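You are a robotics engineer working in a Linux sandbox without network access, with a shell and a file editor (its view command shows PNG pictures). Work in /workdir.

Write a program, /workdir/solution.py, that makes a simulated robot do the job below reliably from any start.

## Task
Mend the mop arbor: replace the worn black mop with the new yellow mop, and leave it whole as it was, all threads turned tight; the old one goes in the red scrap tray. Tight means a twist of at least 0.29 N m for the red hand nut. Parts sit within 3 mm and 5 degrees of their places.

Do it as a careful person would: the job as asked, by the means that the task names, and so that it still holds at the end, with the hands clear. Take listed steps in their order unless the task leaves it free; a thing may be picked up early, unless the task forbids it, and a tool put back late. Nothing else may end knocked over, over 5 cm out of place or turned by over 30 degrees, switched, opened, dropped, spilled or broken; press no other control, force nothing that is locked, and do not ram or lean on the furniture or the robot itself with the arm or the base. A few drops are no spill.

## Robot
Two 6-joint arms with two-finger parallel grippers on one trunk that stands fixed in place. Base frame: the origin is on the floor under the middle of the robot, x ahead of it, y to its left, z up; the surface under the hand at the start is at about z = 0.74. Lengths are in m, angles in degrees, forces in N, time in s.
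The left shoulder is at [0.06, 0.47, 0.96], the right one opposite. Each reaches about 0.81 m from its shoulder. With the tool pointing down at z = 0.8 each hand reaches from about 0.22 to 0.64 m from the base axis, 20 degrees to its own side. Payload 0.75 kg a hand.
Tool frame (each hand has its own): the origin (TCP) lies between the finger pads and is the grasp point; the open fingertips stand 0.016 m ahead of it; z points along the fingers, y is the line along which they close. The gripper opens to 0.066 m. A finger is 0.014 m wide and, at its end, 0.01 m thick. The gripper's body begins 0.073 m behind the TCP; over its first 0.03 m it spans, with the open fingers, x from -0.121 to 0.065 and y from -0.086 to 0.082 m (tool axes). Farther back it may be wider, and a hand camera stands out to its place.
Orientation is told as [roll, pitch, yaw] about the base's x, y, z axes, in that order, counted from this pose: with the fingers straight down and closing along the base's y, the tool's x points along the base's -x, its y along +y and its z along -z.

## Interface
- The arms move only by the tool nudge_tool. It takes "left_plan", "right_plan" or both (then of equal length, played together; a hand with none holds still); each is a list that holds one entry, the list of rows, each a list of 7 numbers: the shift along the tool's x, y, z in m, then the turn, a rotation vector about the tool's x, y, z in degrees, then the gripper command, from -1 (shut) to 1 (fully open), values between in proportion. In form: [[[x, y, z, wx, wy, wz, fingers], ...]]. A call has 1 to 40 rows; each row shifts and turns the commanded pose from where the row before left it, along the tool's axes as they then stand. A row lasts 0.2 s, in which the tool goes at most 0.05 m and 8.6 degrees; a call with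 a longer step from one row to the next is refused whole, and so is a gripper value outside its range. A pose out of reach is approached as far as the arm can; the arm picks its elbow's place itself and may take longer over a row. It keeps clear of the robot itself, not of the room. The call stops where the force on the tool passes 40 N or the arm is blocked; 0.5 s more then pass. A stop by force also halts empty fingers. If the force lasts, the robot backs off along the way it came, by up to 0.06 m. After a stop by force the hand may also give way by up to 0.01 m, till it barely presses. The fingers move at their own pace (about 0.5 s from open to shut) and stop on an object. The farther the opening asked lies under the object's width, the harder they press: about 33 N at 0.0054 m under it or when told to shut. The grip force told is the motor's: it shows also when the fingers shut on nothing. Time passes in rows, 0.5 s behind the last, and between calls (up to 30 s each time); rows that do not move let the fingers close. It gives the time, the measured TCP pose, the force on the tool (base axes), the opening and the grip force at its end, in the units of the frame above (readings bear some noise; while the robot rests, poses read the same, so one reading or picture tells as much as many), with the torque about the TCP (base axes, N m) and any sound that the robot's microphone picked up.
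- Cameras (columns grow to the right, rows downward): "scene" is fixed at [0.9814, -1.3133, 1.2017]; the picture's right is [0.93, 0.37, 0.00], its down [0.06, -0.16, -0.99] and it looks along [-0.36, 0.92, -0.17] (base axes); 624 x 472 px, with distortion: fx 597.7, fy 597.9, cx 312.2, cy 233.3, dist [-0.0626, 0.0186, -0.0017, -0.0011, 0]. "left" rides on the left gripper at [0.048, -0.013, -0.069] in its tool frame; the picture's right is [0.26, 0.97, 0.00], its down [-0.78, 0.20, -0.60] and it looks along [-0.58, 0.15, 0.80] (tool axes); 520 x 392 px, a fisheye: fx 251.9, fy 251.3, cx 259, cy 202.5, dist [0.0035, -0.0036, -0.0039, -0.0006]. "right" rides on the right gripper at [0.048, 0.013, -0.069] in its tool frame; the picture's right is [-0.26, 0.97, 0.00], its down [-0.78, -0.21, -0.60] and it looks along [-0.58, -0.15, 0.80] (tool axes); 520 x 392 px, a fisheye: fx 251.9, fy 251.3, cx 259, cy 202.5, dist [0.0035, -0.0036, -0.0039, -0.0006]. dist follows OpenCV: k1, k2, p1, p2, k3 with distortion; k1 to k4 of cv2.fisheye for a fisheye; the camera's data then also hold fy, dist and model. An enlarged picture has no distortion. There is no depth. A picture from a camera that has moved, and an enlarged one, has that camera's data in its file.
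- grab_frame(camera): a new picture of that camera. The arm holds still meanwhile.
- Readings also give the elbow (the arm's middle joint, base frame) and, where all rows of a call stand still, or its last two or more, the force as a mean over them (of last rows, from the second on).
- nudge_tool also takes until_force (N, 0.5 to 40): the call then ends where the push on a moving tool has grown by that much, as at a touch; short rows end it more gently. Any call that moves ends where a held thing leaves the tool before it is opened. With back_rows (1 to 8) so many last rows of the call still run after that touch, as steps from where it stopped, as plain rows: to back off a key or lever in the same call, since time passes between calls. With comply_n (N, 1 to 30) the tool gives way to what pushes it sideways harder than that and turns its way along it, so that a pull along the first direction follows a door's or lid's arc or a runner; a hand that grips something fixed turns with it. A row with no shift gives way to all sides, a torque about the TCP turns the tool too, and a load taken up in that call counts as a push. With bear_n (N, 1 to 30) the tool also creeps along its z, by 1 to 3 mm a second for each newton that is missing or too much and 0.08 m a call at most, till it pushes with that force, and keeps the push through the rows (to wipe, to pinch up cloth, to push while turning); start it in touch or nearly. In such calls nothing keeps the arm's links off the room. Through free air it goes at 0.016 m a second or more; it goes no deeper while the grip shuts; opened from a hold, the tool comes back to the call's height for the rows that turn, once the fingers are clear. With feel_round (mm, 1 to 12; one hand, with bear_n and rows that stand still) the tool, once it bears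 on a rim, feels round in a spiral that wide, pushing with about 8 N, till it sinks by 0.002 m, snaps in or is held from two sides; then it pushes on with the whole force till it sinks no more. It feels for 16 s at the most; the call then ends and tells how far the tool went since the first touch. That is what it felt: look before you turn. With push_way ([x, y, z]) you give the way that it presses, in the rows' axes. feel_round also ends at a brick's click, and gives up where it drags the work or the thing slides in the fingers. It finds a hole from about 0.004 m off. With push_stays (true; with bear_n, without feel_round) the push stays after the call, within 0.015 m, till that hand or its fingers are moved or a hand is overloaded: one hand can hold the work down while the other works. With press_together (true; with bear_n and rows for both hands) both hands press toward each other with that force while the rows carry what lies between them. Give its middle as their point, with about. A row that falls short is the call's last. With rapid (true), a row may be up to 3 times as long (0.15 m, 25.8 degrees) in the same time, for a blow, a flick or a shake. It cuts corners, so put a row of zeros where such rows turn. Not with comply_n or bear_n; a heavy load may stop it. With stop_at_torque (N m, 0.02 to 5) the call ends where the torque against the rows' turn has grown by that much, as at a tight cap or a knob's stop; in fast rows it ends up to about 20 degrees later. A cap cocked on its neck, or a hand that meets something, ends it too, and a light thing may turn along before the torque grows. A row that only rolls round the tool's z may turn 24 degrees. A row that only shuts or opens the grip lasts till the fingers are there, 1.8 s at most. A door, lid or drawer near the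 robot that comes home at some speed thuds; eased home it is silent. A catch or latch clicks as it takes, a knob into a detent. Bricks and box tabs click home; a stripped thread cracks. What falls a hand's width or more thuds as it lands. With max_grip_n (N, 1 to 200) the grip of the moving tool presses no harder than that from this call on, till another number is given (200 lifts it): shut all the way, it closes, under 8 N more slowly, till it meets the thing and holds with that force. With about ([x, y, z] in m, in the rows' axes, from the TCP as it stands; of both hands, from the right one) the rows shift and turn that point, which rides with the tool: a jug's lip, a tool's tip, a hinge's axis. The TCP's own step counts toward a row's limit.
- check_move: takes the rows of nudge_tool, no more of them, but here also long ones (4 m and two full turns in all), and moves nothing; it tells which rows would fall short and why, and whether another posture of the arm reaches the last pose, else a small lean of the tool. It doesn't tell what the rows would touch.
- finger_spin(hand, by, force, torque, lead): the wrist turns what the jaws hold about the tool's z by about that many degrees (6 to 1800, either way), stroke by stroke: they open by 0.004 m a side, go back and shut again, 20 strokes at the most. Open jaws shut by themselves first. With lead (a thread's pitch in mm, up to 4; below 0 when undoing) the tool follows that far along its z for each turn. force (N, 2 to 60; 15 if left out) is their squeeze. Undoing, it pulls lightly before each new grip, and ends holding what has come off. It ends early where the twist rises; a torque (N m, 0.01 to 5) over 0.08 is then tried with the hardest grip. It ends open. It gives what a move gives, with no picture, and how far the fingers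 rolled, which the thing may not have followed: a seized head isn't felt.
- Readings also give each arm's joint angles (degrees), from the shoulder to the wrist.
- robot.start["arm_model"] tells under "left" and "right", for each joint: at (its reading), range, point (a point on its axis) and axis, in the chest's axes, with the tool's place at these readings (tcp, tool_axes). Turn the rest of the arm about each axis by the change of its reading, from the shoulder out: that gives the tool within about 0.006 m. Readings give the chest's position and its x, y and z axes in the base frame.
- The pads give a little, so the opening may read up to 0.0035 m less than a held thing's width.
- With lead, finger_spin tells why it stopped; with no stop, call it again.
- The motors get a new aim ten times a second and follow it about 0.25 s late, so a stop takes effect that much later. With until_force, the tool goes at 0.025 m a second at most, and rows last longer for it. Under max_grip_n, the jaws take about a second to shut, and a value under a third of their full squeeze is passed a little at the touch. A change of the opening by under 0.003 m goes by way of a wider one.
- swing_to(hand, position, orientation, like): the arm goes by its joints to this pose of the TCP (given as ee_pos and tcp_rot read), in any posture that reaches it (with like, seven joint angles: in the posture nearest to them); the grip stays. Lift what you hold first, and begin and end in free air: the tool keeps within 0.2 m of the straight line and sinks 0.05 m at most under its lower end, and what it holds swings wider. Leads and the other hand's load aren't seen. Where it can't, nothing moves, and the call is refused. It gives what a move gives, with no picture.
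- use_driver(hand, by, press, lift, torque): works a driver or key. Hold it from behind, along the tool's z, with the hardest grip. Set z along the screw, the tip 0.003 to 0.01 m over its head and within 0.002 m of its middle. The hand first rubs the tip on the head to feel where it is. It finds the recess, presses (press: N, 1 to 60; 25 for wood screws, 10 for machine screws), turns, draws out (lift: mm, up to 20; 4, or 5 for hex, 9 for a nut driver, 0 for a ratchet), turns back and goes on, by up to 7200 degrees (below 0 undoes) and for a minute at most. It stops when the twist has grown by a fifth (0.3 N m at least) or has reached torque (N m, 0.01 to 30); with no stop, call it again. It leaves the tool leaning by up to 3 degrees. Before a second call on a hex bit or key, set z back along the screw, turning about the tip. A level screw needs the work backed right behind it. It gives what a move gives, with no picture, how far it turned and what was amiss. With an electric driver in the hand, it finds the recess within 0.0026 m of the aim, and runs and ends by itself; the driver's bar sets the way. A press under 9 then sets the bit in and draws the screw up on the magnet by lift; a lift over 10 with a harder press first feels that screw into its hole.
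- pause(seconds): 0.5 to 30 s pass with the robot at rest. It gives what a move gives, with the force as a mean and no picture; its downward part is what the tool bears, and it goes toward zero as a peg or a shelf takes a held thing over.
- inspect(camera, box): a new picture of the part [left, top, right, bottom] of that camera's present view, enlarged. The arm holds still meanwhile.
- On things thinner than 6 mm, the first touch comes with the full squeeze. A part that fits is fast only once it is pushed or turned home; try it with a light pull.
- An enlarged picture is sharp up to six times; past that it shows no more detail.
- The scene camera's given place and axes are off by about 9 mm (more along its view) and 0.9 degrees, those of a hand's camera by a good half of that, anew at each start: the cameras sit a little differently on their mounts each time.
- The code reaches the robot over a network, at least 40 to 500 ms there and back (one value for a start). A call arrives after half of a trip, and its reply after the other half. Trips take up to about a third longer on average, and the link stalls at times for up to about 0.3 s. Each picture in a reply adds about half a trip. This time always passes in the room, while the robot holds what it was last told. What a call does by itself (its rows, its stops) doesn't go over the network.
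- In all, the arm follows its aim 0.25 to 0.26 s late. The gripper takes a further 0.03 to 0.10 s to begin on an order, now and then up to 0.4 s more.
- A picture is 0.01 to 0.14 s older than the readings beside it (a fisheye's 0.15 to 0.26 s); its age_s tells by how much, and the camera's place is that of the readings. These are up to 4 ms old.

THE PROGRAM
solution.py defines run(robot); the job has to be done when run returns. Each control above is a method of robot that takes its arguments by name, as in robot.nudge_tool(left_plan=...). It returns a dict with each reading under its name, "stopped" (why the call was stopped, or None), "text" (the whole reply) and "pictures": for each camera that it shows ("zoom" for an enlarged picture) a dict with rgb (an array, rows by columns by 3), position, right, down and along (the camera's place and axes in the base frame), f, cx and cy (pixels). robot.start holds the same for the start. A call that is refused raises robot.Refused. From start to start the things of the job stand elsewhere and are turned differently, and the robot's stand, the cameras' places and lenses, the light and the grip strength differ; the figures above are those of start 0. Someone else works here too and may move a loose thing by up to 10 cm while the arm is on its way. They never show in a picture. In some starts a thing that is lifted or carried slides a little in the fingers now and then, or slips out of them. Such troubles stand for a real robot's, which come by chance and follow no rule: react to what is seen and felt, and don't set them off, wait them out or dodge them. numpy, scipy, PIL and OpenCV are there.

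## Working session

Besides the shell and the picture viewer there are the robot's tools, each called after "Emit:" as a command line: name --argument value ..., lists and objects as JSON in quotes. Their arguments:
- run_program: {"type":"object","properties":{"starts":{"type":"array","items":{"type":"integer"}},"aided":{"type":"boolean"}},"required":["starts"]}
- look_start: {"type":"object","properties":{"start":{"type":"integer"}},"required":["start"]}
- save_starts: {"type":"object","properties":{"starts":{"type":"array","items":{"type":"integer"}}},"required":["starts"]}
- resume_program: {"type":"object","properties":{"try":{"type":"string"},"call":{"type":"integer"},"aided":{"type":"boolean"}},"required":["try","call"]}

Start 0 reads:
time: 0.0
left_ee_pos: [0.3285, 0.2602, 1.1227]
left_tcp_rot: [0.6, 0.9, 0.0]
left_force: [0.4, 0.4, -0.2]
left_moment: [0.0, 0.01, 0.03]
left_finger_gap: 0.0661
left_grip_force: 0.1
left_joint angles: [38.0, -1.7, 0.0, 80.0, 0.1, 102.8, 37.9]
left_elbow: [0.1013, 0.4391, 1.2614]
right_ee_pos: [0.2878, -0.0071, 1.0535]
right_tcp_rot: [-1.2, 0.7, 0.4]
right_force: [-1.0, -0.4, -0.8]
right_moment: [0.02, 0.0, 0.0]
right_finger_gap: 0.066
right_grip_force: 0.0
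right_joint angles: [63.8, 40.0, 0.0, 30.3, 0.1, 111.1, 63.4]
right_elbow: [0.1646, -0.2531, 1.1512]
chest position: [-0.0, 0.0001, 0.9601]
chest axes: [[1.0, 0.0, 0.0], [0.0, 1.0, 0.0], [0.0, 0.0, 1.0]]
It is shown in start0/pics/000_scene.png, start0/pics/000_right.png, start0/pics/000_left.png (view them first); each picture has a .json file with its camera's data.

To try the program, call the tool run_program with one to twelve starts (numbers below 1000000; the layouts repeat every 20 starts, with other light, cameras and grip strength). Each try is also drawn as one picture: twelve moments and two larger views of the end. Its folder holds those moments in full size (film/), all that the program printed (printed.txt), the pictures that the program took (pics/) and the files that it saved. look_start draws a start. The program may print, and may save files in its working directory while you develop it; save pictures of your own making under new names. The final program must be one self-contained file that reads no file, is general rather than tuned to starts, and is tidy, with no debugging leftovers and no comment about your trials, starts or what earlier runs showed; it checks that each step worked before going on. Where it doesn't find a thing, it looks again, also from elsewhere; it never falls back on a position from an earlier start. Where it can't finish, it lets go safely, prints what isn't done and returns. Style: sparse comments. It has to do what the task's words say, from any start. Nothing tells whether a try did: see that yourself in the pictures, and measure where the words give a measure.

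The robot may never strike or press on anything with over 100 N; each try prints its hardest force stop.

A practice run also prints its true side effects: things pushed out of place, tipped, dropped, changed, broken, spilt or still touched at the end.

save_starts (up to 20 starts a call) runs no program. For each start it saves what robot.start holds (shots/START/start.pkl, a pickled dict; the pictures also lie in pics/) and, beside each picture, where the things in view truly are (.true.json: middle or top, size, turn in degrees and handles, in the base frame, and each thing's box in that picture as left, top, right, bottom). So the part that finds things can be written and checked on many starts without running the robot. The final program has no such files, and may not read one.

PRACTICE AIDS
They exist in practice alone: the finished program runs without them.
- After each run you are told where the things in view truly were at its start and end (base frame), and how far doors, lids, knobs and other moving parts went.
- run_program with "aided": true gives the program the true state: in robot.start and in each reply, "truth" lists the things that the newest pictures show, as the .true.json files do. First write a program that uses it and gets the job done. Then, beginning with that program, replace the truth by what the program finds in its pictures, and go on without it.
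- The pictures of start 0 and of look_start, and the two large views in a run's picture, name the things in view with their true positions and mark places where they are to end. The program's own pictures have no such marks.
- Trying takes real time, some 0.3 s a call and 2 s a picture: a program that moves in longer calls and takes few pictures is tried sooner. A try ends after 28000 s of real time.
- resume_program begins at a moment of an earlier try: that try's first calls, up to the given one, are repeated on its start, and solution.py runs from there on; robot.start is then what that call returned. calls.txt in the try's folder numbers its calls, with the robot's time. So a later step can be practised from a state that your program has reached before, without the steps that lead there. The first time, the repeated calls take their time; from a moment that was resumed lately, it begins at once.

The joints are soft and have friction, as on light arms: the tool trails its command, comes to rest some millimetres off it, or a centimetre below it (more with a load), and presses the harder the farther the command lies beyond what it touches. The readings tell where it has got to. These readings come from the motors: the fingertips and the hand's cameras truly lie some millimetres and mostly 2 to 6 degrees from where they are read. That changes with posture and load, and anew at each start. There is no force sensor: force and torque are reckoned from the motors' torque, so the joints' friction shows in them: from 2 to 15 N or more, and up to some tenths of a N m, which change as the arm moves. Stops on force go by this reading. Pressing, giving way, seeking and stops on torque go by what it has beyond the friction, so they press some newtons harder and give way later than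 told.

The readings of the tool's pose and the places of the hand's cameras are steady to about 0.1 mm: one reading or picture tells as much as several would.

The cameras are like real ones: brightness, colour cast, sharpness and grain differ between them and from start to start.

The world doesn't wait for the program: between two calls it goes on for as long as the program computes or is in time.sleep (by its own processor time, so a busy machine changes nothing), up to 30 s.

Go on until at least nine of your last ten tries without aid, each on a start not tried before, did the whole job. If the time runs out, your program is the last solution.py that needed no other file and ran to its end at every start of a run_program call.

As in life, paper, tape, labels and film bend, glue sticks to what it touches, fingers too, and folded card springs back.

```bash
cd /workdir; ls -laR . | head -50; cat start0/pics/*.json; nproc; free -g; python3 -c "import cv2, scipy, numpy; print(cv2.__version__, scipy.__version__, numpy.__version__)"
```

```text
.:
total 16
drwxr-xr-x  4 agent agent 4096 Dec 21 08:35 .
drwxr-xr-x 22 root  root  4096 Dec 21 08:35 ..
drwxr-xr-x  2 agent agent 4096 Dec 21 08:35 pics
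drwxr-xr-x  3 agent agent 4096 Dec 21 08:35 start0

./pics:
total 8
drwxr-xr-x 2 agent agent 4096 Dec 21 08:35 .
drwxr-xr-x 4 agent agent 4096 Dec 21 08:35 ..

./start0:
total 12
drwxr-xr-x 3 agent agent 4096 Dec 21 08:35 .
drwxr-xr-x 4 agent agent 4096 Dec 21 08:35 ..
drwxr-xr-x 2 agent agent 4096 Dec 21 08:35 pics

./start0/pics:
total 864
drwxr-xr-x 2 agent agent   4096 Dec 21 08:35 .
drwxr-xr-x 3 agent agent   4096 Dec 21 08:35 ..
-rw-r--r-- 1 agent agent    276 Jan  1  1970 000_left.json
-rw-r--r-- 1 agent agent 260123 Jan  1  1970 000_left.png
-rw-r--r-- 1 agent agent    278 Jan  1  1970 000_right.json
-rw-r--r-- 1 agent agent 261092 Jan  1  1970 000_right.png
-rw-r--r-- 1 agent agent    277 Jan  1  1970 000_scene.json
-rw-r--r-- 1 agent agent 338450 Jan  1  1970 000_scene.png
{"position": [0.2814, 0.2468, 1.1928], "right": [-0.2549, 0.9668, 0.0154], "down": [0.7848, 0.1976, 0.5875], "along": [0.5649, 0.1618, -0.8091], "f": 251.9, "cx": 259.0, "cy": 202.5, "fy": 251.3, "dist": [0.0035, -0.0036, -0.0039, -0.0006], "model": "fisheye", "age_s": 0.154}{"position": [0.2406, 0.0072, 1.1227], "right": [0.2489, 0.9683, -0.0218], "down": [0.7835, -0.1881, 0.5922], "along": [0.5694, -0.1645, -0.8055], "f": 251.9, "cx": 259.0, "cy": 202.5, "fy": 251.3, "dist": [0.0035, -0.0036, -0.0039, -0.0006], "model": "fisheye", "age_s": 0.182}{"position": [0.9814, -1.3133, 1.2017], "right": [0.9298, 0.368, 0.0], "down": [0.0629, -0.1591, -0.9853], "along": [-0.3626, 0.9161, -0.1711], "f": 597.7, "cx": 312.2, "cy": 233.3, "fy": 597.9, "dist": [-0.0626, 0.0186, -0.0017, -0.0011, 0], "model": "radial", "age_s": 0.021}2
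               total        used        free      shared  buff/cache   available
Mem:               3           0           3           0           0           3
Swap:              0           0           0
4.12.0 1.16.1 2.3.5
```

View /workdir/start0/pics/000_scene.png

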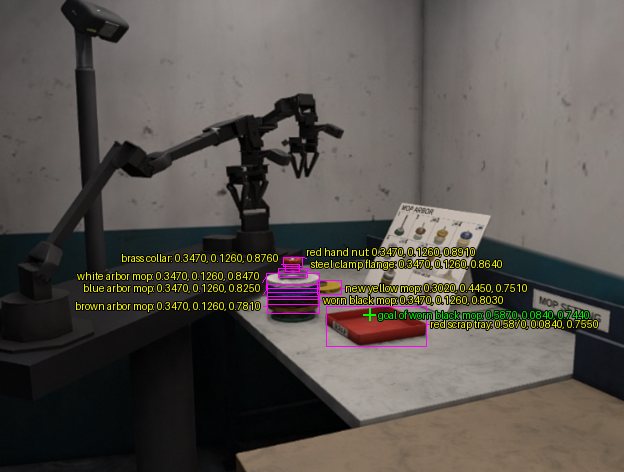

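View /workdir/start0/pics/000_right.png

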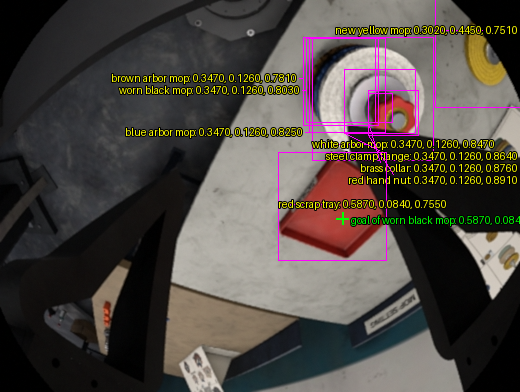

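View /workdir/start0/pics/000_left.png

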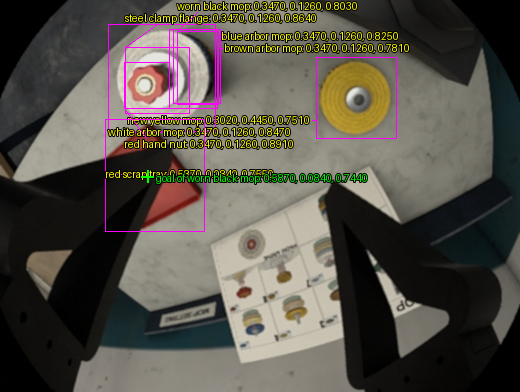

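Emit:
save_starts --starts '[0,1,2,3,4,5,6,7,8,9,10,11,12,13,14,15,16,17,18,19]'

```text
shots/0: start.pkl, pics/000_scene.true.json, pics/000_right.true.json, pics/000_left.true.json
shots/1: start.pkl, pics/000_scene.true.json, pics/000_right.true.json, pics/000_left.true.json
shots/2: start.pkl, pics/000_scene.true.json, pics/000_right.true.json, pics/000_left.true.json
shots/3: start.pkl, pics/000_scene.true.json, pics/000_right.true.json, pics/000_left.true.json
shots/4: start.pkl, pics/000_scene.true.json, pics/000_right.true.json, pics/000_left.true.json
shots/5: start.pkl, pics/000_scene.true.json, pics/000_right.true.json, pics/000_left.true.json
shots/6: start.pkl, pics/000_scene.true.json, pics/000_right.true.json, pics/000_left.true.json
shots/7: start.pkl, pics/000_scene.true.json, pics/000_right.true.json, pics/000_left.true.json
shots/8: start.pkl, pics/000_scene.true.json, pics/000_right.true.json, pics/000_left.true.json
shots/9: start.pkl, pics/000_scene.true.json, pics/000_right.true.json, pics/000_left.true.json
shots/10: start.pkl, pics/000_scene.true.json, pics/000_right.true.json, pics/000_left.true.json
shots/11: start.pkl, pics/000_scene.true.json, pics/000_right.true.json, pics/000_left.true.json
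shots/12: start.pkl, pics/000_scene.true.json, pics/000_right.true.json, pics/000_left.true.json
shots/13: start.pkl, pics/000_scene.true.json, pics/000_right.true.json, pics/000_left.true.json
shots/14: start.pkl, pics/000_scene.true.json, pics/000_right.true.json, pics/000_left.true.json
shots/15: start.pkl, pics/000_scene.true.json, pics/000_right.true.json, pics/000_left.true.json
shots/16: start.pkl, pics/000_scene.true.json, pics/000_right.true.json, pics/000_left.true.json
shots/17: start.pkl, pics/000_scene.true.json, pics/000_right.true.json, pics/000_left.true.json
shots/18: start.pkl, pics/000_scene.true.json, pics/000_right.true.json, pics/000_left.true.json
shots/19: start.pkl, pics/000_scene.true.json, pics/000_right.true.json, pics/000_left.true.json
```

```bash
cd /workdir; ls shots/0 shots/0/pics; cat shots/0/pics/000_scene.true.json; echo; python3 -c "
import pickle
d=pickle.load(open('shots/0/start.pkl','rb'))
for k,v in d.items():
    if k=='pictures':
        for c,p in v.items(): print(c,{a:(b if a!='rgb' else b.shape) for a,b in p.items()})
    else: print(repr(k),v)
"
```

```text
shots/0:
pics
start.pkl

shots/0/pics:
000_left.json
000_left.png
000_left.true.json
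000_right.json
000_right.png
000_right.true.json
000_scene.json
000_scene.png
000_scene.true.json
{"time_s": 0.0, "things": [{"name": "brown arbor mop", "centre": [0.347, 0.126, 0.781], "size": [0.14, 0.14, 0.022], "yaw": -45.0, "tilt": 0, "foot_top_z": [0.77, 0.792], "box": [267, 299, 319, 313]}, {"name": "new yellow mop", "centre": [0.302, 0.445, 0.751], "size": [0.14, 0.14, 0.022], "yaw": -168.0, "tilt": 0, "foot_top_z": [0.74, 0.762], "box": [317, 280, 341, 294]}, {"name": "blue arbor mop", "centre": [0.347, 0.126, 0.825], "size": [0.14, 0.14, 0.022], "yaw": -45.0, "tilt": 0, "foot_top_z": [0.814, 0.836], "box": [267, 284, 319, 296]}, {"name": "white arbor mop", "centre": [0.347, 0.126, 0.847], "size": [0.14, 0.14, 0.022], "yaw": -45.0, "tilt": 0, "foot_top_z": [0.836, 0.858], "box": [266, 273, 319, 288]}, {"name": "steel clamp flange", "centre": [0.347, 0.126, 0.864], "size": [0.08, 0.08, 0.012], "yaw": -45.0, "tilt": 0, "foot_top_z": [0.858, 0.87], "box": [278, 268, 307, 277]}, {"name": "brass collar", "centre": [0.347, 0.126, 0.876], "size": [0.036, 0.036, 0.012], "yaw": -45.0, "tilt": 0, "foot_top_z": [0.87, 0.882], "box": [285, 264, 299, 271]}, {"name": "red hand nut", "centre": [0.347, 0.126, 0.891], "size": [0.052, 0.051, 0.018], "yaw": -45.0, "tilt": 0, "foot_top_z": [0.882, 0.9], "box": [283, 257, 302, 266]}, {"name": "worn black mop", "centre": [0.347, 0.126, 0.803], "size": [0.14, 0.14, 0.022], "yaw": -45.0, "tilt": 0, "foot_top_z": [0.792, 0.814], "box": [267, 292, 319, 304]}, {"name": "red scrap tray", "top": [0.587, 0.084, 0.744], "size": [0.184, 0.184], "yaw": -45.0}, {"name": "red scrap tray", "centre": [0.587, 0.084, 0.755], "size": [0.19, 0.19, 0.03], "yaw": -45.0, "tilt": 0, "foot_top_z": [0.74, 0.77], "box": [326, 306, 426, 346]}]}
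'stopped' None
'text' time: 0.0
left_ee_pos: [0.3285, 0.2602, 1.1227]
left_tcp_rot: [0.6, 0.9, 0.0]
left_force: [0.4, 0.4, -0.2]
left_moment: [0.0, 0.01, 0.03]
left_finger_gap: 0.0661
left_grip_force: 0.1
left_joint angles: [38.0, -1.7, 0.0, 80.0, 0.1, 102.8, 37.9]
left_elbow: [0.1013, 0.4391, 1.2614]
right_ee_pos: [0.2878, -0.0071, 1.0535]
right_tcp_rot: [-1.2, 0.7, 0.4]
right_force: [-1.0, -0.4, -0.8]
right_moment: [0.02, 0.0, 0.0]
right_finger_gap: 0.066
right_grip_force: 0.0
right_joint angles: [63.8, 40.0, 0.0, 30.3, 0.1, 111.1, 63.4]
right_elbow: [0.1646, -0.2531, 1.1512]
chest position: [-0.0, 0.0001, 0.9601]
chest axes: [[1.0, 0.0, 0.0], [0.0, 1.0, 0.0], [0.0, 0.0, 1.0]]
'time' 0.0
'left_ee_pos' [0.3285, 0.2602, 1.1227]
'left_tcp_rot' [0.6, 0.9, 0.0]
'left_force' [0.4, 0.4, -0.2]
'left_moment' [0.0, 0.01, 0.03]
'left_finger_gap' 0.0661
'left_grip_force' 0.1
'left_joint angles' [38.0, -1.7, 0.0, 80.0, 0.1, 102.8, 37.9]
'left_elbow' [0.1013, 0.4391, 1.2614]
'right_ee_pos' [0.2878, -0.0071, 1.0535]
'right_tcp_rot' [-1.2, 0.7, 0.4]
'right_force' [-1.0, -0.4, -0.8]
'right_moment' [0.02, 0.0, 0.0]
'right_finger_gap' 0.066
'right_grip_force' 0.0
'right_joint angles' [63.8, 40.0, 0.0, 30.3, 0.1, 111.1, 63.4]
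'right_elbow' [0.1646, -0.2531, 1.1512]
'chest position' [-0.0, 0.0001, 0.9601]
'chest axes' [[1.0, 0.0, 0.0], [0.0, 1.0, 0.0], [0.0, 0.0, 1.0]]
scene {'position': array([ 0.9814, -1.3133,  1.2017]), 'right': array([0.9298, 0.368 , 0.    ]), 'down': array([ 0.0629, -0.1591, -0.9853]), 'along': array([-0.3626,  0.9161, -0.1711]), 'f': 597.7, 'cx': 312.2, 'cy': 233.3, 'fy': 597.9, 'dist': array([-0.0626,  0.0186, -0.0017, -0.0011,  0.    ]), 'model': 'radial', 'age_s': 0.021, 'rgb': (472, 624, 3)}
right {'position': array([0.2406, 0.0072, 1.1227]), 'right': array([ 0.2489,  0.9683, -0.0218]), 'down': array([ 0.7835, -0.1881,  0.5922]), 'along': array([ 0.5694, -0.1645, -0.8055]), 'f': 251.9, 'cx': 259.0, 'cy': 202.5, 'fy': 251.3, 'dist': array([ 0.0035, -0.0036, -0.0039, -0.0006]), 'model': 'fisheye', 'age_s': 0.182, 'rgb': (392, 520, 3)}
left {'position': array([0.2814, 0.2468, 1.1928]), 'right': array([-0.2549,  0.9668,  0.0154]), 'down': array([0.7848, 0.1976, 0.5875]), 'along': array([ 0.5649,  0.1618, -0.8091]), 'f': 251.9, 'cx': 259.0, 'cy': 202.5, 'fy': 251.3, 'dist': array([ 0.0035, -0.0036, -0.0039, -0.0006]), 'model': 'fisheye', 'age_s': 0.154, 'rgb': (392, 520, 3)}
'arm_model' {'left': {'at': [37.98, -1.66, 0.0, 79.98, 0.09, 102.84, 37.93], 'range': [[-175.0, 175.0], [-104.0, 70.0], [0.0, 0.0], [2.0, 178.0], [-175.0, 175.0], [-105.0, 126.0], [-175.0, 175.0]], 'point': [[0.06, 0.47, -0.048], [0.06, 0.47, 0.0], [0.06, 0.47, 0.0], [0.1001, 0.4387, 0.3016], [0.2545, 0.3182, 0.3421], [0.3316, 0.2579, 0.3623], [0.3299, 0.2591, 0.2576]], 'axis': [[0.0, 0.0, -1.0], [0.6154, 0.7882, 0.0], [0.0, 0.0, 0.0], [0.6154, 0.7882, 0.0], [-0.7719, 0.6026, -0.2025], [0.6156, 0.7881, -0.0015], [0.0168, -0.0113, 0.9998]], 'slides': [False, False, False, False, False, False, False], 'tcp':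 [0.3284, 0.2602, 0.1626], 'tool_axes': [[-0.9999, 0.0003, 0.016], [0.0004, 0.9999, 0.0112], [-0.016, 0.0113, -0.9998]]}, 'right': {'at': [63.79, 39.99, 0.0, 30.26, 0.1, 111.14, 63.36], 'range': [[-175.0, 175.0], [-104.0, 70.0], [0.0, 0.0], [2.0, 178.0], [-175.0, 175.0], [-105.0, 126.0], [-175.0, 175.0]], 'point': [[0.06, -0.47, -0.0481], [0.06, -0.47, 0.0], [0.06, -0.47, 0.0], [0.1653, -0.2561, 0.1916], [0.2484, -0.0872, 0.2592], [0.29, -0.0028, 0.293], [0.2887, -0.005, 0.1883]], 'axis': [[0.0, 0.0, 1.0], [-0.8972, 0.4417, 0.0], [0.0, 0.0, 0.0], [-0.8972, 0.4417, 0.0], [0.4157, 0.8444, 0.338], [-0.8974, 0.4411, 0.0017], [-0.0122, -0.0209, -0.9997]], 'slides': [False, False, False, False, False, False, False], 'tcp': [0.2877, -0.007, 0.0933], 'tool_axes': [[-0.9999, -0.0073, 0.0116], [-0.0075, 0.9998, -0.0208], [-0.0114, -0.0209, -0.9997]]}}
```

```bash
cd /workdir; python3 -c "
import pickle,cv2,numpy as np
for name in ['scene','left','right']:
  for h in range(2):
    ims=[]
    for s in range(h*10,h*10+10):
        d=pickle.load(open(f'shots/{s}/start.pkl','rb'))
        im=cv2.resize(d['pictures'][name]['rgb'],(480,362)).copy()
        cv2.putText(im,str(s),(5,20),0,0.7,(255,255,0),2)
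        ims.append(im)
    ims+= [np.zeros_like(ims[0])]*2
    cv2.imwrite(f'pics/m_{name}{h}.png',np.vstack([np.hstack(ims[i*4:i*4+4]) for i in range(3)])[:,:,::-1])
"
```

```text
(no output)
```

```bash
cd /workdir; python3 -c "
import json
for s in range(20):
    T={}
    for c in ['scene','left','right']:
        for t in json.load(open(f'shots/{s}/pics/000_{c}.true.json'))['things']:
            if 'centre' in t: T[t['name']]=t
    print('---',s)
    for n,t in sorted(T.items(),key=lambda x:x[1]['centre'][2]): print('  ',n,t['centre'],t['size'],t['yaw'])
"
```

```text
--- 0
   new yellow mop [0.302, 0.445, 0.751] [0.14, 0.14, 0.022] -168.0
   red scrap tray [0.587, 0.084, 0.755] [0.19, 0.19, 0.03] -45.0
   brown arbor mop [0.347, 0.126, 0.781] [0.14, 0.14, 0.022] -45.0
   worn black mop [0.347, 0.126, 0.803] [0.14, 0.14, 0.022] -45.0
   blue arbor mop [0.347, 0.126, 0.825] [0.14, 0.14, 0.022] -45.0
   white arbor mop [0.347, 0.126, 0.847] [0.14, 0.14, 0.022] -45.0
   steel clamp flange [0.347, 0.126, 0.864] [0.08, 0.08, 0.012] -45.0
   brass collar [0.347, 0.126, 0.876] [0.036, 0.036, 0.012] -45.0
   red hand nut [0.347, 0.126, 0.891] [0.052, 0.051, 0.018] -45.0
--- 1
   new yellow mop [0.288, 0.3, 0.751] [0.14, 0.14, 0.022] 120.0
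   red scrap tray [0.587, 0.084, 0.755] [0.19, 0.19, 0.03] -45.0
   brown arbor mop [0.347, 0.126, 0.781] [0.14, 0.14, 0.022] -45.0
   worn black mop [0.347, 0.126, 0.803] [0.14, 0.14, 0.022] -45.0
   blue arbor mop [0.347, 0.126, 0.825] [0.14, 0.14, 0.022] -45.0
   white arbor mop [0.347, 0.126, 0.847] [0.14, 0.14, 0.022] -45.0
   steel clamp flange [0.347, 0.126, 0.864] [0.08, 0.08, 0.012] -45.0
   brass collar [0.347, 0.126, 0.876] [0.036, 0.036, 0.012] -45.0
   red hand nut [0.347, 0.126, 0.891] [0.052, 0.051, 0.018] -45.0
--- 2
   new yellow mop [0.305, 0.416, 0.751] [0.14, 0.14, 0.022] -149.0
   red scrap tray [0.587, 0.084, 0.755] [0.19, 0.19, 0.03] -45.0
   brown arbor mop [0.347, 0.126, 0.781] [0.14, 0.14, 0.022] -45.0
   worn black mop [0.347, 0.126, 0.803] [0.14, 0.14, 0.022] -45.0
   blue arbor mop [0.347, 0.126, 0.825] [0.14, 0.14, 0.022] -45.0
   white arbor mop [0.347, 0.126, 0.847] [0.14, 0.14, 0.022] -45.0
   steel clamp flange [0.347, 0.126, 0.864] [0.08, 0.08, 0.012] -45.0
   leaflet [0.658, 0.448, 0.873] [0.42, 0.193, 0.265] -44.0
   brass collar [0.347, 0.126, 0.876] [0.036, 0.036, 0.012] -45.0
   red hand nut [0.347, 0.126, 0.891] [0.052, 0.051, 0.018] -45.0
--- 3
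   new yellow mop [0.316, 0.401, 0.751] [0.14, 0.14, 0.022] 146.0
   brown arbor mop [0.347, 0.176, 0.781] [0.14, 0.14, 0.022] -45.0
   worn black mop [0.347, 0.176, 0.803] [0.14, 0.14, 0.022] -45.0
   blue arbor mop [0.347, 0.176, 0.825] [0.14, 0.14, 0.022] -45.0
   white arbor mop [0.347, 0.176, 0.847] [0.14, 0.14, 0.022] -45.0
   steel clamp flange [0.347, 0.176, 0.864] [0.08, 0.08, 0.012] -45.0
   leaflet [0.667, 0.497, 0.873] [0.42, 0.193, 0.265] -45.0
   brass collar [0.347, 0.176, 0.876] [0.036, 0.036, 0.012] -45.0
   red hand nut [0.347, 0.176, 0.891] [0.052, 0.051, 0.018] -45.0
--- 4
   new yellow mop [0.286, 0.357, 0.751] [0.14, 0.14, 0.022] -11.0
   brown arbor mop [0.347, 0.176, 0.781] [0.14, 0.14, 0.022] -45.0
   worn black mop [0.347, 0.176, 0.803] [0.14, 0.14, 0.022] -45.0
   blue arbor mop [0.347, 0.176, 0.825] [0.14, 0.14, 0.022] -45.0
   white arbor mop [0.347, 0.176, 0.847] [0.14, 0.14, 0.022] -45.0
   steel clamp flange [0.347, 0.176, 0.864] [0.08, 0.08, 0.012] -45.0
   leaflet [0.637, 0.509, 0.873] [0.42, 0.193, 0.265] -43.0
   brass collar [0.347, 0.176, 0.876] [0.036, 0.036, 0.012] -45.0
   red hand nut [0.347, 0.176, 0.891] [0.052, 0.051, 0.018] -45.0
--- 5
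   new yellow mop [0.313, 0.351, 0.751] [0.14, 0.14, 0.022] -74.0
   red scrap tray [0.587, 0.084, 0.755] [0.19, 0.19, 0.03] -45.0
   brown arbor mop [0.347, 0.126, 0.781] [0.14, 0.14, 0.022] -45.0
   worn black mop [0.347, 0.126, 0.803] [0.14, 0.14, 0.022] -45.0
   blue arbor mop [0.347, 0.126, 0.825] [0.14, 0.14, 0.022] -45.0
   white arbor mop [0.347, 0.126, 0.847] [0.14, 0.14, 0.022] -45.0
   steel clamp flange [0.347, 0.126, 0.864] [0.08, 0.08, 0.012] -45.0
   leaflet [0.665, 0.445, 0.873] [0.42, 0.193, 0.265] -44.0
   brass collar [0.347, 0.126, 0.876] [0.036, 0.036, 0.012] -45.0
   red hand nut [0.347, 0.126, 0.891] [0.052, 0.051, 0.018] -45.0
--- 6
   new yellow mop [0.289, 0.321, 0.751] [0.14, 0.14, 0.022] 102.0
   red scrap tray [0.587, 0.084, 0.755] [0.19, 0.19, 0.03] -45.0
   brown arbor mop [0.347, 0.126, 0.781] [0.14, 0.14, 0.022] -45.0
   worn black mop [0.347, 0.126, 0.803] [0.14, 0.14, 0.022] -45.0
   blue arbor mop [0.347, 0.126, 0.825] [0.14, 0.14, 0.022] -45.0
   white arbor mop [0.347, 0.126, 0.847] [0.14, 0.14, 0.022] -45.0
   steel clamp flange [0.347, 0.126, 0.864] [0.08, 0.08, 0.012] -45.0
   leaflet [0.667, 0.447, 0.873] [0.42, 0.193, 0.265] -45.0
   brass collar [0.347, 0.126, 0.876] [0.036, 0.036, 0.012] -45.0
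   red hand nut [0.347, 0.126, 0.891] [0.052, 0.051, 0.018] -45.0
--- 7
   new yellow mop [0.297, 0.28, 0.751] [0.14, 0.14, 0.022] -112.0
   red scrap tray [0.587, 0.084, 0.755] [0.19, 0.19, 0.03] -45.0
   brown arbor mop [0.347, 0.126, 0.781] [0.14, 0.14, 0.022] -45.0
   worn black mop [0.347, 0.126, 0.803] [0.14, 0.14, 0.022] -45.0
   blue arbor mop [0.347, 0.126, 0.825] [0.14, 0.14, 0.022] -45.0
   white arbor mop [0.347, 0.126, 0.847] [0.14, 0.14, 0.022] -45.0
   steel clamp flange [0.347, 0.126, 0.864] [0.08, 0.08, 0.012] -45.0
   brass collar [0.347, 0.126, 0.876] [0.036, 0.036, 0.012] -45.0
   red hand nut [0.347, 0.126, 0.891] [0.052, 0.051, 0.018] -45.0
--- 8
   new yellow mop [0.304, 0.347, 0.751] [0.14, 0.14, 0.022] 31.0
   red scrap tray [0.587, 0.084, 0.755] [0.19, 0.19, 0.03] -45.0
   brown arbor mop [0.347, 0.126, 0.781] [0.14, 0.14, 0.022] -45.0
   worn black mop [0.347, 0.126, 0.803] [0.14, 0.14, 0.022] -45.0
   blue arbor mop [0.347, 0.126, 0.825] [0.14, 0.14, 0.022] -45.0
   white arbor mop [0.347, 0.126, 0.847] [0.14, 0.14, 0.022] -45.0
   steel clamp flange [0.347, 0.126, 0.864] [0.08, 0.08, 0.012] -45.0
   brass collar [0.347, 0.126, 0.876] [0.036, 0.036, 0.012] -45.0
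   red hand nut [0.347, 0.126, 0.891] [0.052, 0.051, 0.018] -45.0
--- 9
   new yellow mop [0.342, 0.394, 0.751] [0.14, 0.14, 0.022] 66.0
   brown arbor mop [0.347, 0.126, 0.781] [0.14, 0.14, 0.022] -45.0
   worn black mop [0.347, 0.126, 0.803] [0.14, 0.14, 0.022] -45.0
   blue arbor mop [0.347, 0.126, 0.825] [0.14, 0.14, 0.022] -45.0
   white arbor mop [0.347, 0.126, 0.847] [0.14, 0.14, 0.022] -45.0
   steel clamp flange [0.347, 0.126, 0.864] [0.08, 0.08, 0.012] -45.0
   brass collar [0.347, 0.126, 0.876] [0.036, 0.036, 0.012] -45.0
   red hand nut [0.347, 0.126, 0.891] [0.052, 0.051, 0.018] -45.0
--- 10
   new yellow mop [0.298, 0.433, 0.751] [0.14, 0.14, 0.022] -92.0
   red scrap tray [0.587, 0.084, 0.755] [0.19, 0.19, 0.03] -45.0
   brown arbor mop [0.347, 0.126, 0.781] [0.14, 0.14, 0.022] -45.0
   worn black mop [0.347, 0.126, 0.803] [0.14, 0.14, 0.022] -45.0
   blue arbor mop [0.347, 0.126, 0.825] [0.14, 0.14, 0.022] -45.0
   white arbor mop [0.347, 0.126, 0.847] [0.14, 0.14, 0.022] -45.0
   steel clamp flange [0.347, 0.126, 0.864] [0.08, 0.08, 0.012] -45.0
   brass collar [0.347, 0.126, 0.876] [0.036, 0.036, 0.012] -45.0
   red hand nut [0.347, 0.126, 0.891] [0.052, 0.051, 0.018] -45.0
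--- 11
   new yellow mop [0.281, 0.388, 0.751] [0.14, 0.14, 0.022] 16.0
   brown arbor mop [0.347, 0.176, 0.781] [0.14, 0.14, 0.022] -45.0
   worn black mop [0.347, 0.176, 0.803] [0.14, 0.14, 0.022] -45.0
   blue arbor mop [0.347, 0.176, 0.825] [0.14, 0.14, 0.022] -45.0
   white arbor mop [0.347, 0.176, 0.847] [0.14, 0.14, 0.022] -45.0
   steel clamp flange [0.347, 0.176, 0.864] [0.08, 0.08, 0.012] -45.0
   leaflet [0.654, 0.504, 0.873] [0.42, 0.193, 0.265] -46.0
   brass collar [0.347, 0.176, 0.876] [0.036, 0.036, 0.012] -45.0
   red hand nut [0.347, 0.176, 0.891] [0.052, 0.051, 0.018] -45.0
--- 12
   new yellow mop [0.31, 0.328, 0.751] [0.14, 0.14, 0.022] 111.0
   brown arbor mop [0.347, 0.126, 0.781] [0.14, 0.14, 0.022] -45.0
   worn black mop [0.347, 0.126, 0.803] [0.14, 0.14, 0.022] -45.0
   blue arbor mop [0.347, 0.126, 0.825] [0.14, 0.14, 0.022] -45.0
   white arbor mop [0.347, 0.126, 0.847] [0.14, 0.14, 0.022] -45.0
   steel clamp flange [0.347, 0.126, 0.864] [0.08, 0.08, 0.012] -45.0
   brass collar [0.347, 0.126, 0.876] [0.036, 0.036, 0.012] -45.0
   red hand nut [0.347, 0.126, 0.891] [0.052, 0.051, 0.018] -45.0
--- 13
   new yellow mop [0.286, 0.385, 0.751] [0.14, 0.14, 0.022] 174.0
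   brown arbor mop [0.347, 0.176, 0.781] [0.14, 0.14, 0.022] -45.0
   worn black mop [0.347, 0.176, 0.803] [0.14, 0.14, 0.022] -45.0
   blue arbor mop [0.347, 0.176, 0.825] [0.14, 0.14, 0.022] -45.0
   white arbor mop [0.347, 0.176, 0.847] [0.14, 0.14, 0.022] -45.0
   steel clamp flange [0.347, 0.176, 0.864] [0.08, 0.08, 0.012] -45.0
   brass collar [0.347, 0.176, 0.876] [0.036, 0.036, 0.012] -45.0
   red hand nut [0.347, 0.176, 0.891] [0.052, 0.051, 0.018] -45.0
--- 14
   new yellow mop [0.276, 0.341, 0.751] [0.14, 0.14, 0.022] -109.0
   brown arbor mop [0.347, 0.126, 0.781] [0.14, 0.14, 0.022] -45.0
   worn black mop [0.347, 0.126, 0.803] [0.14, 0.14, 0.022] -45.0
   blue arbor mop [0.347, 0.126, 0.825] [0.14, 0.14, 0.022] -45.0
   white arbor mop [0.347, 0.126, 0.847] [0.14, 0.14, 0.022] -45.0
   steel clamp flange [0.347, 0.126, 0.864] [0.08, 0.08, 0.012] -45.0
   brass collar [0.347, 0.126, 0.876] [0.036, 0.036, 0.012] -45.0
   red hand nut [0.347, 0.126, 0.891] [0.052, 0.051, 0.018] -45.0
--- 15
   new yellow mop [0.328, 0.26, 0.751] [0.14, 0.14, 0.022] 165.0
   red scrap tray [0.587, 0.084, 0.755] [0.19, 0.19, 0.03] -45.0
   brown arbor mop [0.347, 0.126, 0.781] [0.14, 0.14, 0.022] -45.0
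   worn black mop [0.347, 0.126, 0.803] [0.14, 0.14, 0.022] -45.0
   blue arbor mop [0.347, 0.126, 0.825] [0.14, 0.14, 0.022] -45.0
   white arbor mop [0.347, 0.126, 0.847] [0.14, 0.14, 0.022] -45.0
   steel clamp flange [0.347, 0.126, 0.864] [0.08, 0.08, 0.012] -45.0
   brass collar [0.347, 0.126, 0.876] [0.036, 0.036, 0.012] -45.0
   red hand nut [0.347, 0.126, 0.891] [0.052, 0.051, 0.018] -45.0
--- 16
   new yellow mop [0.353, 0.438, 0.751] [0.14, 0.14, 0.022] -81.0
   red scrap tray [0.587, 0.084, 0.755] [0.19, 0.19, 0.03] -45.0
   brown arbor mop [0.347, 0.126, 0.781] [0.14, 0.14, 0.022] -45.0
   worn black mop [0.347, 0.126, 0.803] [0.14, 0.14, 0.022] -45.0
   blue arbor mop [0.347, 0.126, 0.825] [0.14, 0.14, 0.022] -45.0
   white arbor mop [0.347, 0.126, 0.847] [0.14, 0.14, 0.022] -45.0
   steel clamp flange [0.347, 0.126, 0.864] [0.08, 0.08, 0.012] -45.0
   leaflet [0.668, 0.446, 0.873] [0.42, 0.193, 0.265] -44.0
   brass collar [0.347, 0.126, 0.876] [0.036, 0.036, 0.012] -45.0
   red hand nut [0.347, 0.126, 0.891] [0.052, 0.051, 0.018] -45.0
--- 17
   new yellow mop [0.305, 0.425, 0.751] [0.14, 0.14, 0.022] 166.0
   red scrap tray [0.587, 0.084, 0.755] [0.19, 0.19, 0.03] -45.0
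   brown arbor mop [0.347, 0.126, 0.781] [0.14, 0.14, 0.022] -45.0
   worn black mop [0.347, 0.126, 0.803] [0.14, 0.14, 0.022] -45.0
   blue arbor mop [0.347, 0.126, 0.825] [0.14, 0.14, 0.022] -45.0
   white arbor mop [0.347, 0.126, 0.847] [0.14, 0.14, 0.022] -45.0
   steel clamp flange [0.347, 0.126, 0.864] [0.08, 0.08, 0.012] -45.0
   brass collar [0.347, 0.126, 0.876] [0.036, 0.036, 0.012] -45.0
   red hand nut [0.347, 0.126, 0.891] [0.052, 0.051, 0.018] -45.0
--- 18
   new yellow mop [0.328, 0.368, 0.751] [0.14, 0.14, 0.022] 140.0
   red scrap tray [0.587, 0.134, 0.755] [0.19, 0.19, 0.03] -45.0
   brown arbor mop [0.347, 0.176, 0.781] [0.14, 0.14, 0.022] -45.0
   worn black mop [0.347, 0.176, 0.803] [0.14, 0.14, 0.022] -45.0
   blue arbor mop [0.347, 0.176, 0.825] [0.14, 0.14, 0.022] -45.0
   white arbor mop [0.347, 0.176, 0.847] [0.14, 0.14, 0.022] -45.0
   steel clamp flange [0.347, 0.176, 0.864] [0.08, 0.08, 0.012] -45.0
   brass collar [0.347, 0.176, 0.876] [0.036, 0.036, 0.012] -45.0
   red hand nut [0.347, 0.176, 0.891] [0.052, 0.051, 0.018] -45.0
--- 19
   new yellow mop [0.276, 0.357, 0.751] [0.14, 0.14, 0.022] 5.0
   red scrap tray [0.587, 0.084, 0.755] [0.19, 0.19, 0.03] -45.0
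   brown arbor mop [0.347, 0.126, 0.781] [0.14, 0.14, 0.022] -45.0
   worn black mop [0.347, 0.126, 0.803] [0.14, 0.14, 0.022] -45.0
   blue arbor mop [0.347, 0.126, 0.825] [0.14, 0.14, 0.022] -45.0
   white arbor mop [0.347, 0.126, 0.847] [0.14, 0.14, 0.022] -45.0
   steel clamp flange [0.347, 0.126, 0.864] [0.08, 0.08, 0.012] -45.0
   brass collar [0.347, 0.126, 0.876] [0.036, 0.036, 0.012] -45.0
   red hand nut [0.347, 0.126, 0.891] [0.052, 0.051, 0.018] -45.0
```

View /workdir/pics/m_scene0.png

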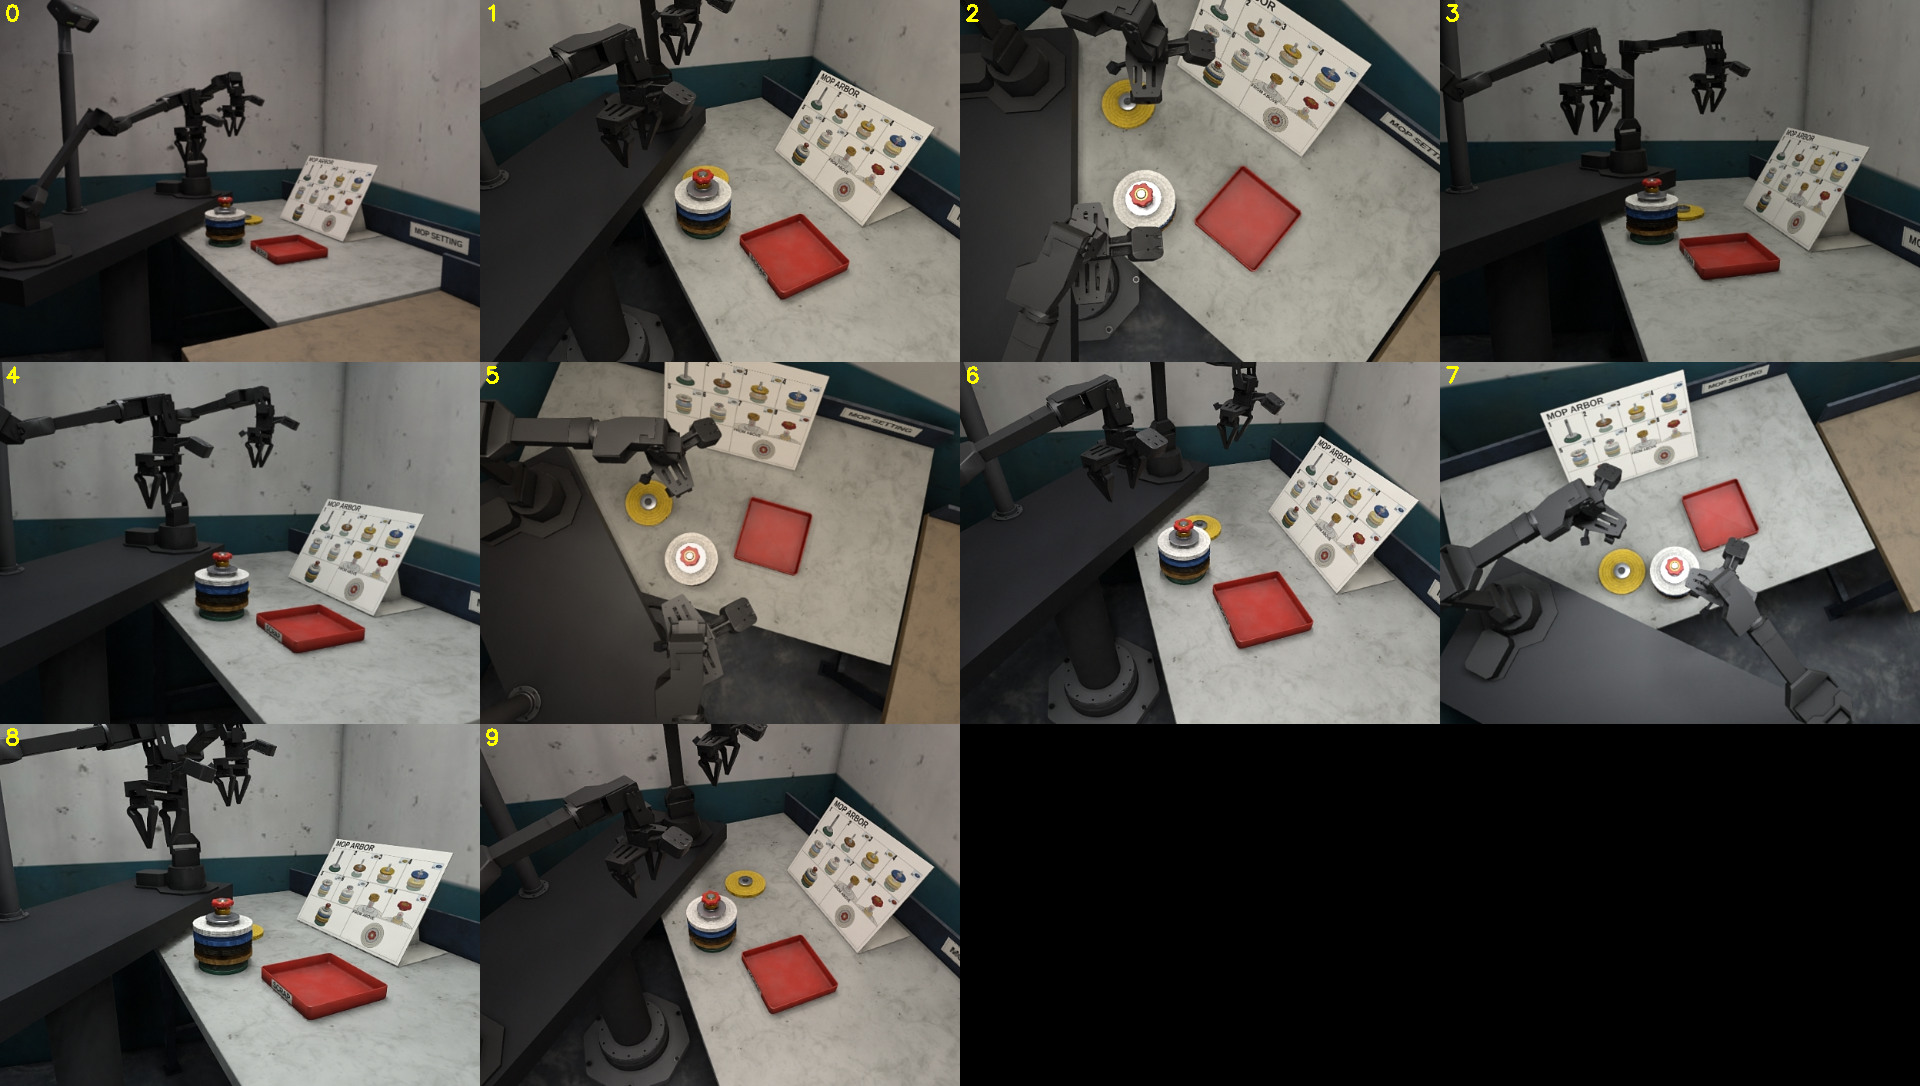

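View /workdir/pics/m_left0.png

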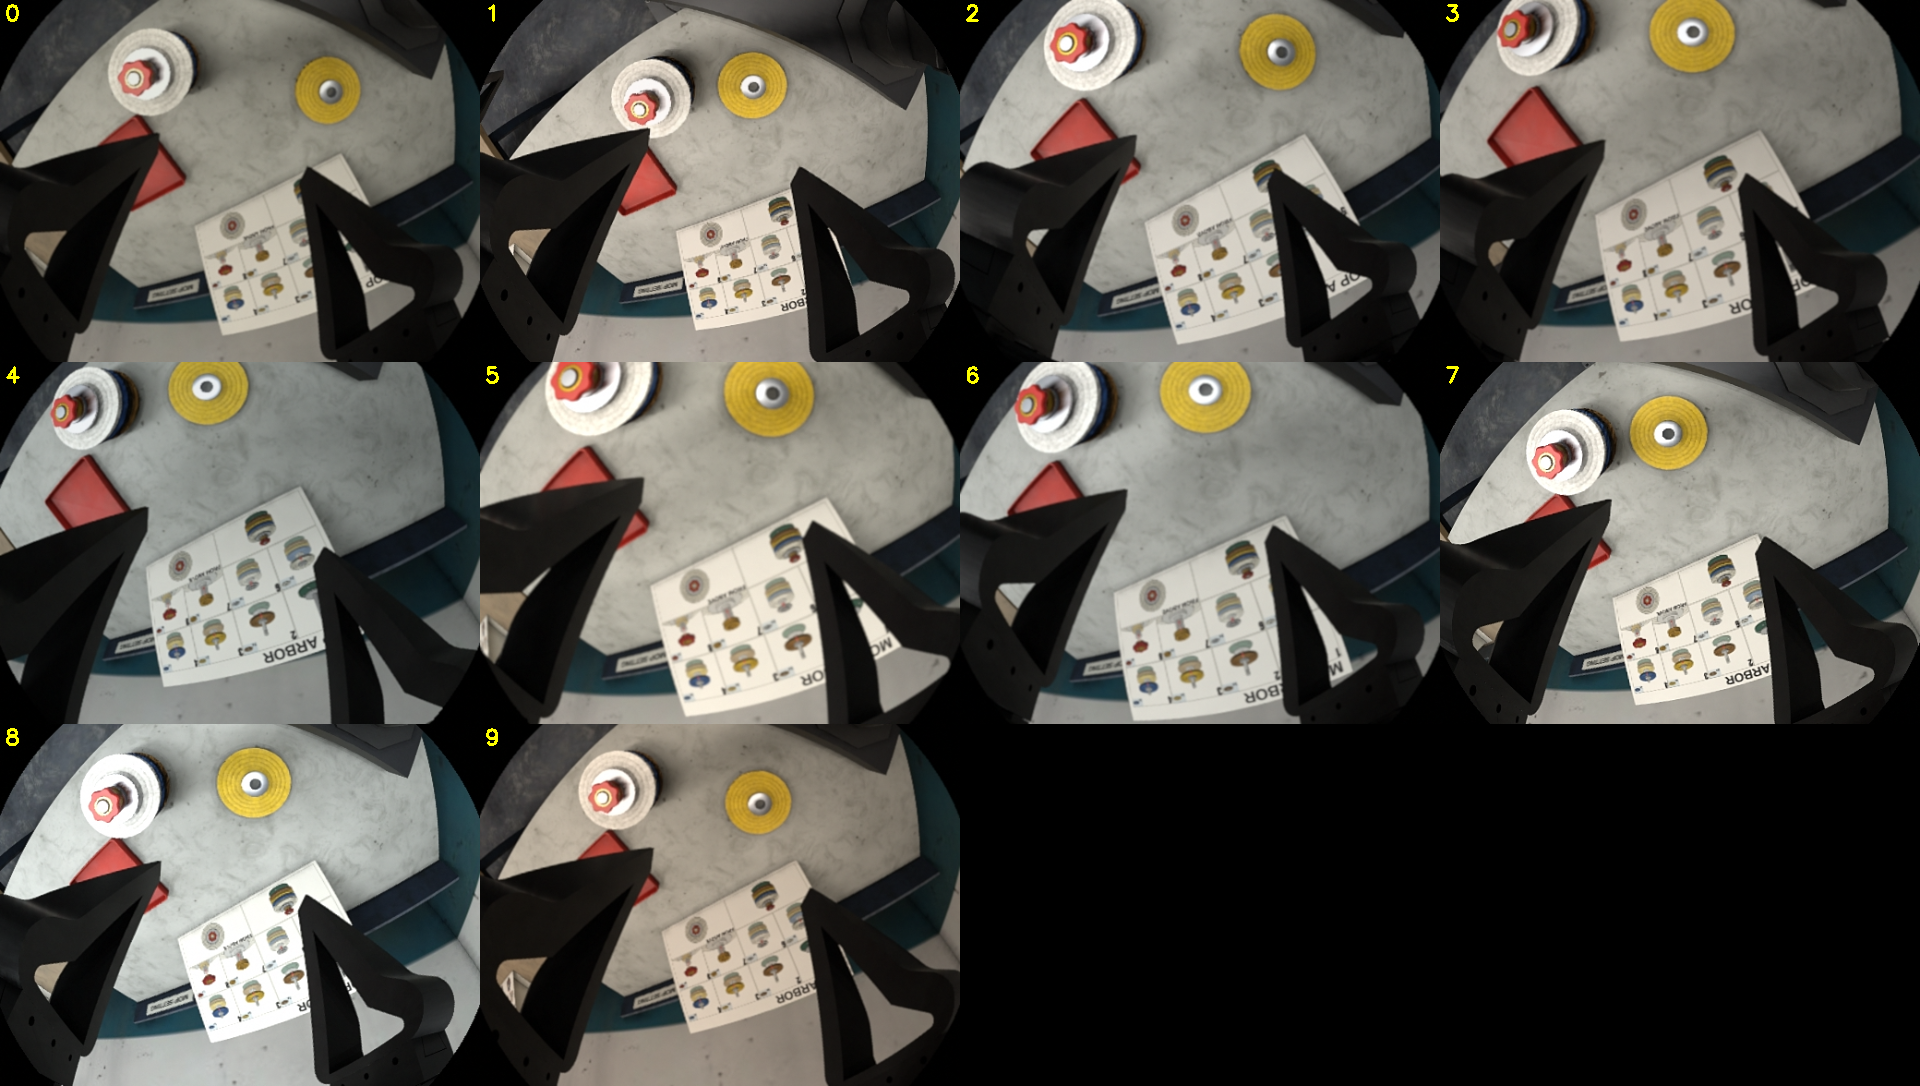

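```bash
cd /workdir; cat > solution.py <<'E'
def run(robot):
    for cam,box in [('scene',[390,140,580,330]),('scene',[240,210,350,340]),('left',[90,20,190,120]),('left',[230,20,330,120])]:
        r=robot.inspect(camera=cam,box=box)
        print(r['text']); print({k:(v if k!='rgb' else v.shape) for k,v in r['pictures']['zoom'].items()})
    print([a for a in dir(robot) if not a.startswith('_')])
E
```

```text
(no output)
```

Emit:
run_program --starts '[8]' --aided true

```text
start 8: the program ran to its end; ended at 1 s after 4 calls; force stops 0; side effects: none; picture: runs/002_start8/film.png
truly, at the start (base frame, m): brown arbor mop middle [0.347, 0.126, 0.781], turned -45.0 degrees; new yellow mop middle [0.304, 0.347, 0.751], turned 31.0 degrees; blue arbor mop middle [0.347, 0.126, 0.825], turned -45.0 degrees; white arbor mop middle [0.347, 0.126, 0.847], turned -45.0 degrees; steel clamp flange middle [0.347, 0.126, 0.864], turned -45.0 degrees; brass collar middle [0.347, 0.126, 0.876], turned -45.0 degrees; red hand nut middle [0.347, 0.126, 0.891], turned -45.0 degrees; worn black mop middle [0.347, 0.126, 0.803], turned -45.0 degrees; red scrap tray top [0.587, 0.084, 0.744], turned -45.0 degrees; red scrap tray middle [0.587, 0.084, 0.755], turned -45.0 degrees
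truly, at the end (base frame, m): brown arbor mop middle [0.347, 0.126, 0.781], turned -45.0 degrees; new yellow mop middle [0.304, 0.347, 0.751], turned 31.0 degrees; blue arbor mop middle [0.347, 0.126, 0.825], turned -45.0 degrees; white arbor mop middle [0.347, 0.126, 0.847], turned -45.0 degrees; steel clamp flange middle [0.347, 0.126, 0.864], turned -45.0 degrees; brass collar middle [0.347, 0.126, 0.876], turned -45.0 degrees; red hand nut middle [0.347, 0.126, 0.891], turned -45.0 degrees; worn black mop middle [0.347, 0.126, 0.803], turned -45.0 degrees; red scrap tray top [0.587, 0.084, 0.744], turned -45.0 degrees; red scrap tray middle [0.587, 0.084, 0.755], turned -45.0 degrees
2.43 times; it has an f, cx and cy of its own
{'position': array([ 0.6875, -0.6255,  1.1185]), 'right': array([0.9316, 0.3635, 0.    ]), 'down': array([ 0.0922, -0.2363, -0.9673]), 'along': array([-0.3516,  0.9011, -0.2537]), 'f': 1157.1, 'cx': -115.4, 'cy': 230.2, 'age_s': 0.107, 'rgb': (471, 624, 3)}
3.61 times; it has an f, cx and cy of its own
{'position': array([ 0.6875, -0.6255,  1.1185]), 'right': array([0.9316, 0.3635, 0.    ]), 'down': array([ 0.0922, -0.2363, -0.9673]), 'along': array([-0.3516,  0.9011, -0.2537]), 'f': 1722.2, 'cx': 374.2, 'cy': 83.9, 'age_s': 0.091, 'rgb': (471, 624, 3)}
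2.66 times; it has an f, cx and cy of its own
{'position': array([0.2623, 0.2699, 1.2011]), 'right': array([-0.2548,  0.9669,  0.0139]), 'down': array([0.7849, 0.1984, 0.5869]), 'along': array([ 0.5648,  0.1604, -0.8095]), 'f': 669.6, 'cx': 705.7, 'cy': 754.0, 'age_s': 0.234, 'rgb': (520, 520, 3)}
3.56 times; it has an f, cx and cy of its own
{'position': array([0.2623, 0.2699, 1.2011]), 'right': array([-0.2548,  0.9669,  0.0139]), 'down': array([0.7849, 0.1984, 0.5869]), 'along': array([ 0.5648,  0.1604, -0.8095]), 'f': 897.6, 'cx': 163.1, 'cy': 826.3, 'age_s': 0.242, 'rgb': (520, 520, 3)}
['Refused', 'start']
```

```bash
cd /workdir; ls -R runs | head -40; cat runs/002_start8/calls.txt; python3 -c "
import cv2,glob,numpy as np
f=sorted(glob.glob('runs/002_start8/pics/*zoom*.png'));print(f)
ims=[cv2.imread(x) for x in f]
ims=[cv2.copyMakeBorder(i,0,520-i.shape[0],0,624-i.shape[1],0) for i in ims]
cv2.imwrite('pics/a.png',np.vstack([np.hstack(ims[:2]),np.hstack(ims[2:4])]))
"
```

```text
runs:
002_start8

runs/002_start8:
calls.txt
film
film.png
pics
printed.txt
solution.py

runs/002_start8/film:
00_0s.png
01_0s.png
02_0s.png
03_0s.png
04_0s.png
05_0s.png
06_1s.png
07_1s.png
08_1s.png
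09_1s.png
10_1s.png
11_1s.png

runs/002_start8/pics:
000_left.json
000_left.png
000_right.json
000_right.png
000_scene.json
000_scene.png
001_zoom.json
001_zoom.png
002_zoom.json
002_zoom.png
003_zoom.json
003_zoom.png
004_zoom.json
004_zoom.png
1 0.1 s inspect
2 0.4 s inspect
3 0.6 s inspect
4 0.8 s inspect
['runs/002_start8/pics/001_zoom.png', 'runs/002_start8/pics/002_zoom.png', 'runs/002_start8/pics/003_zoom.png', 'runs/002_start8/pics/004_zoom.png']
```

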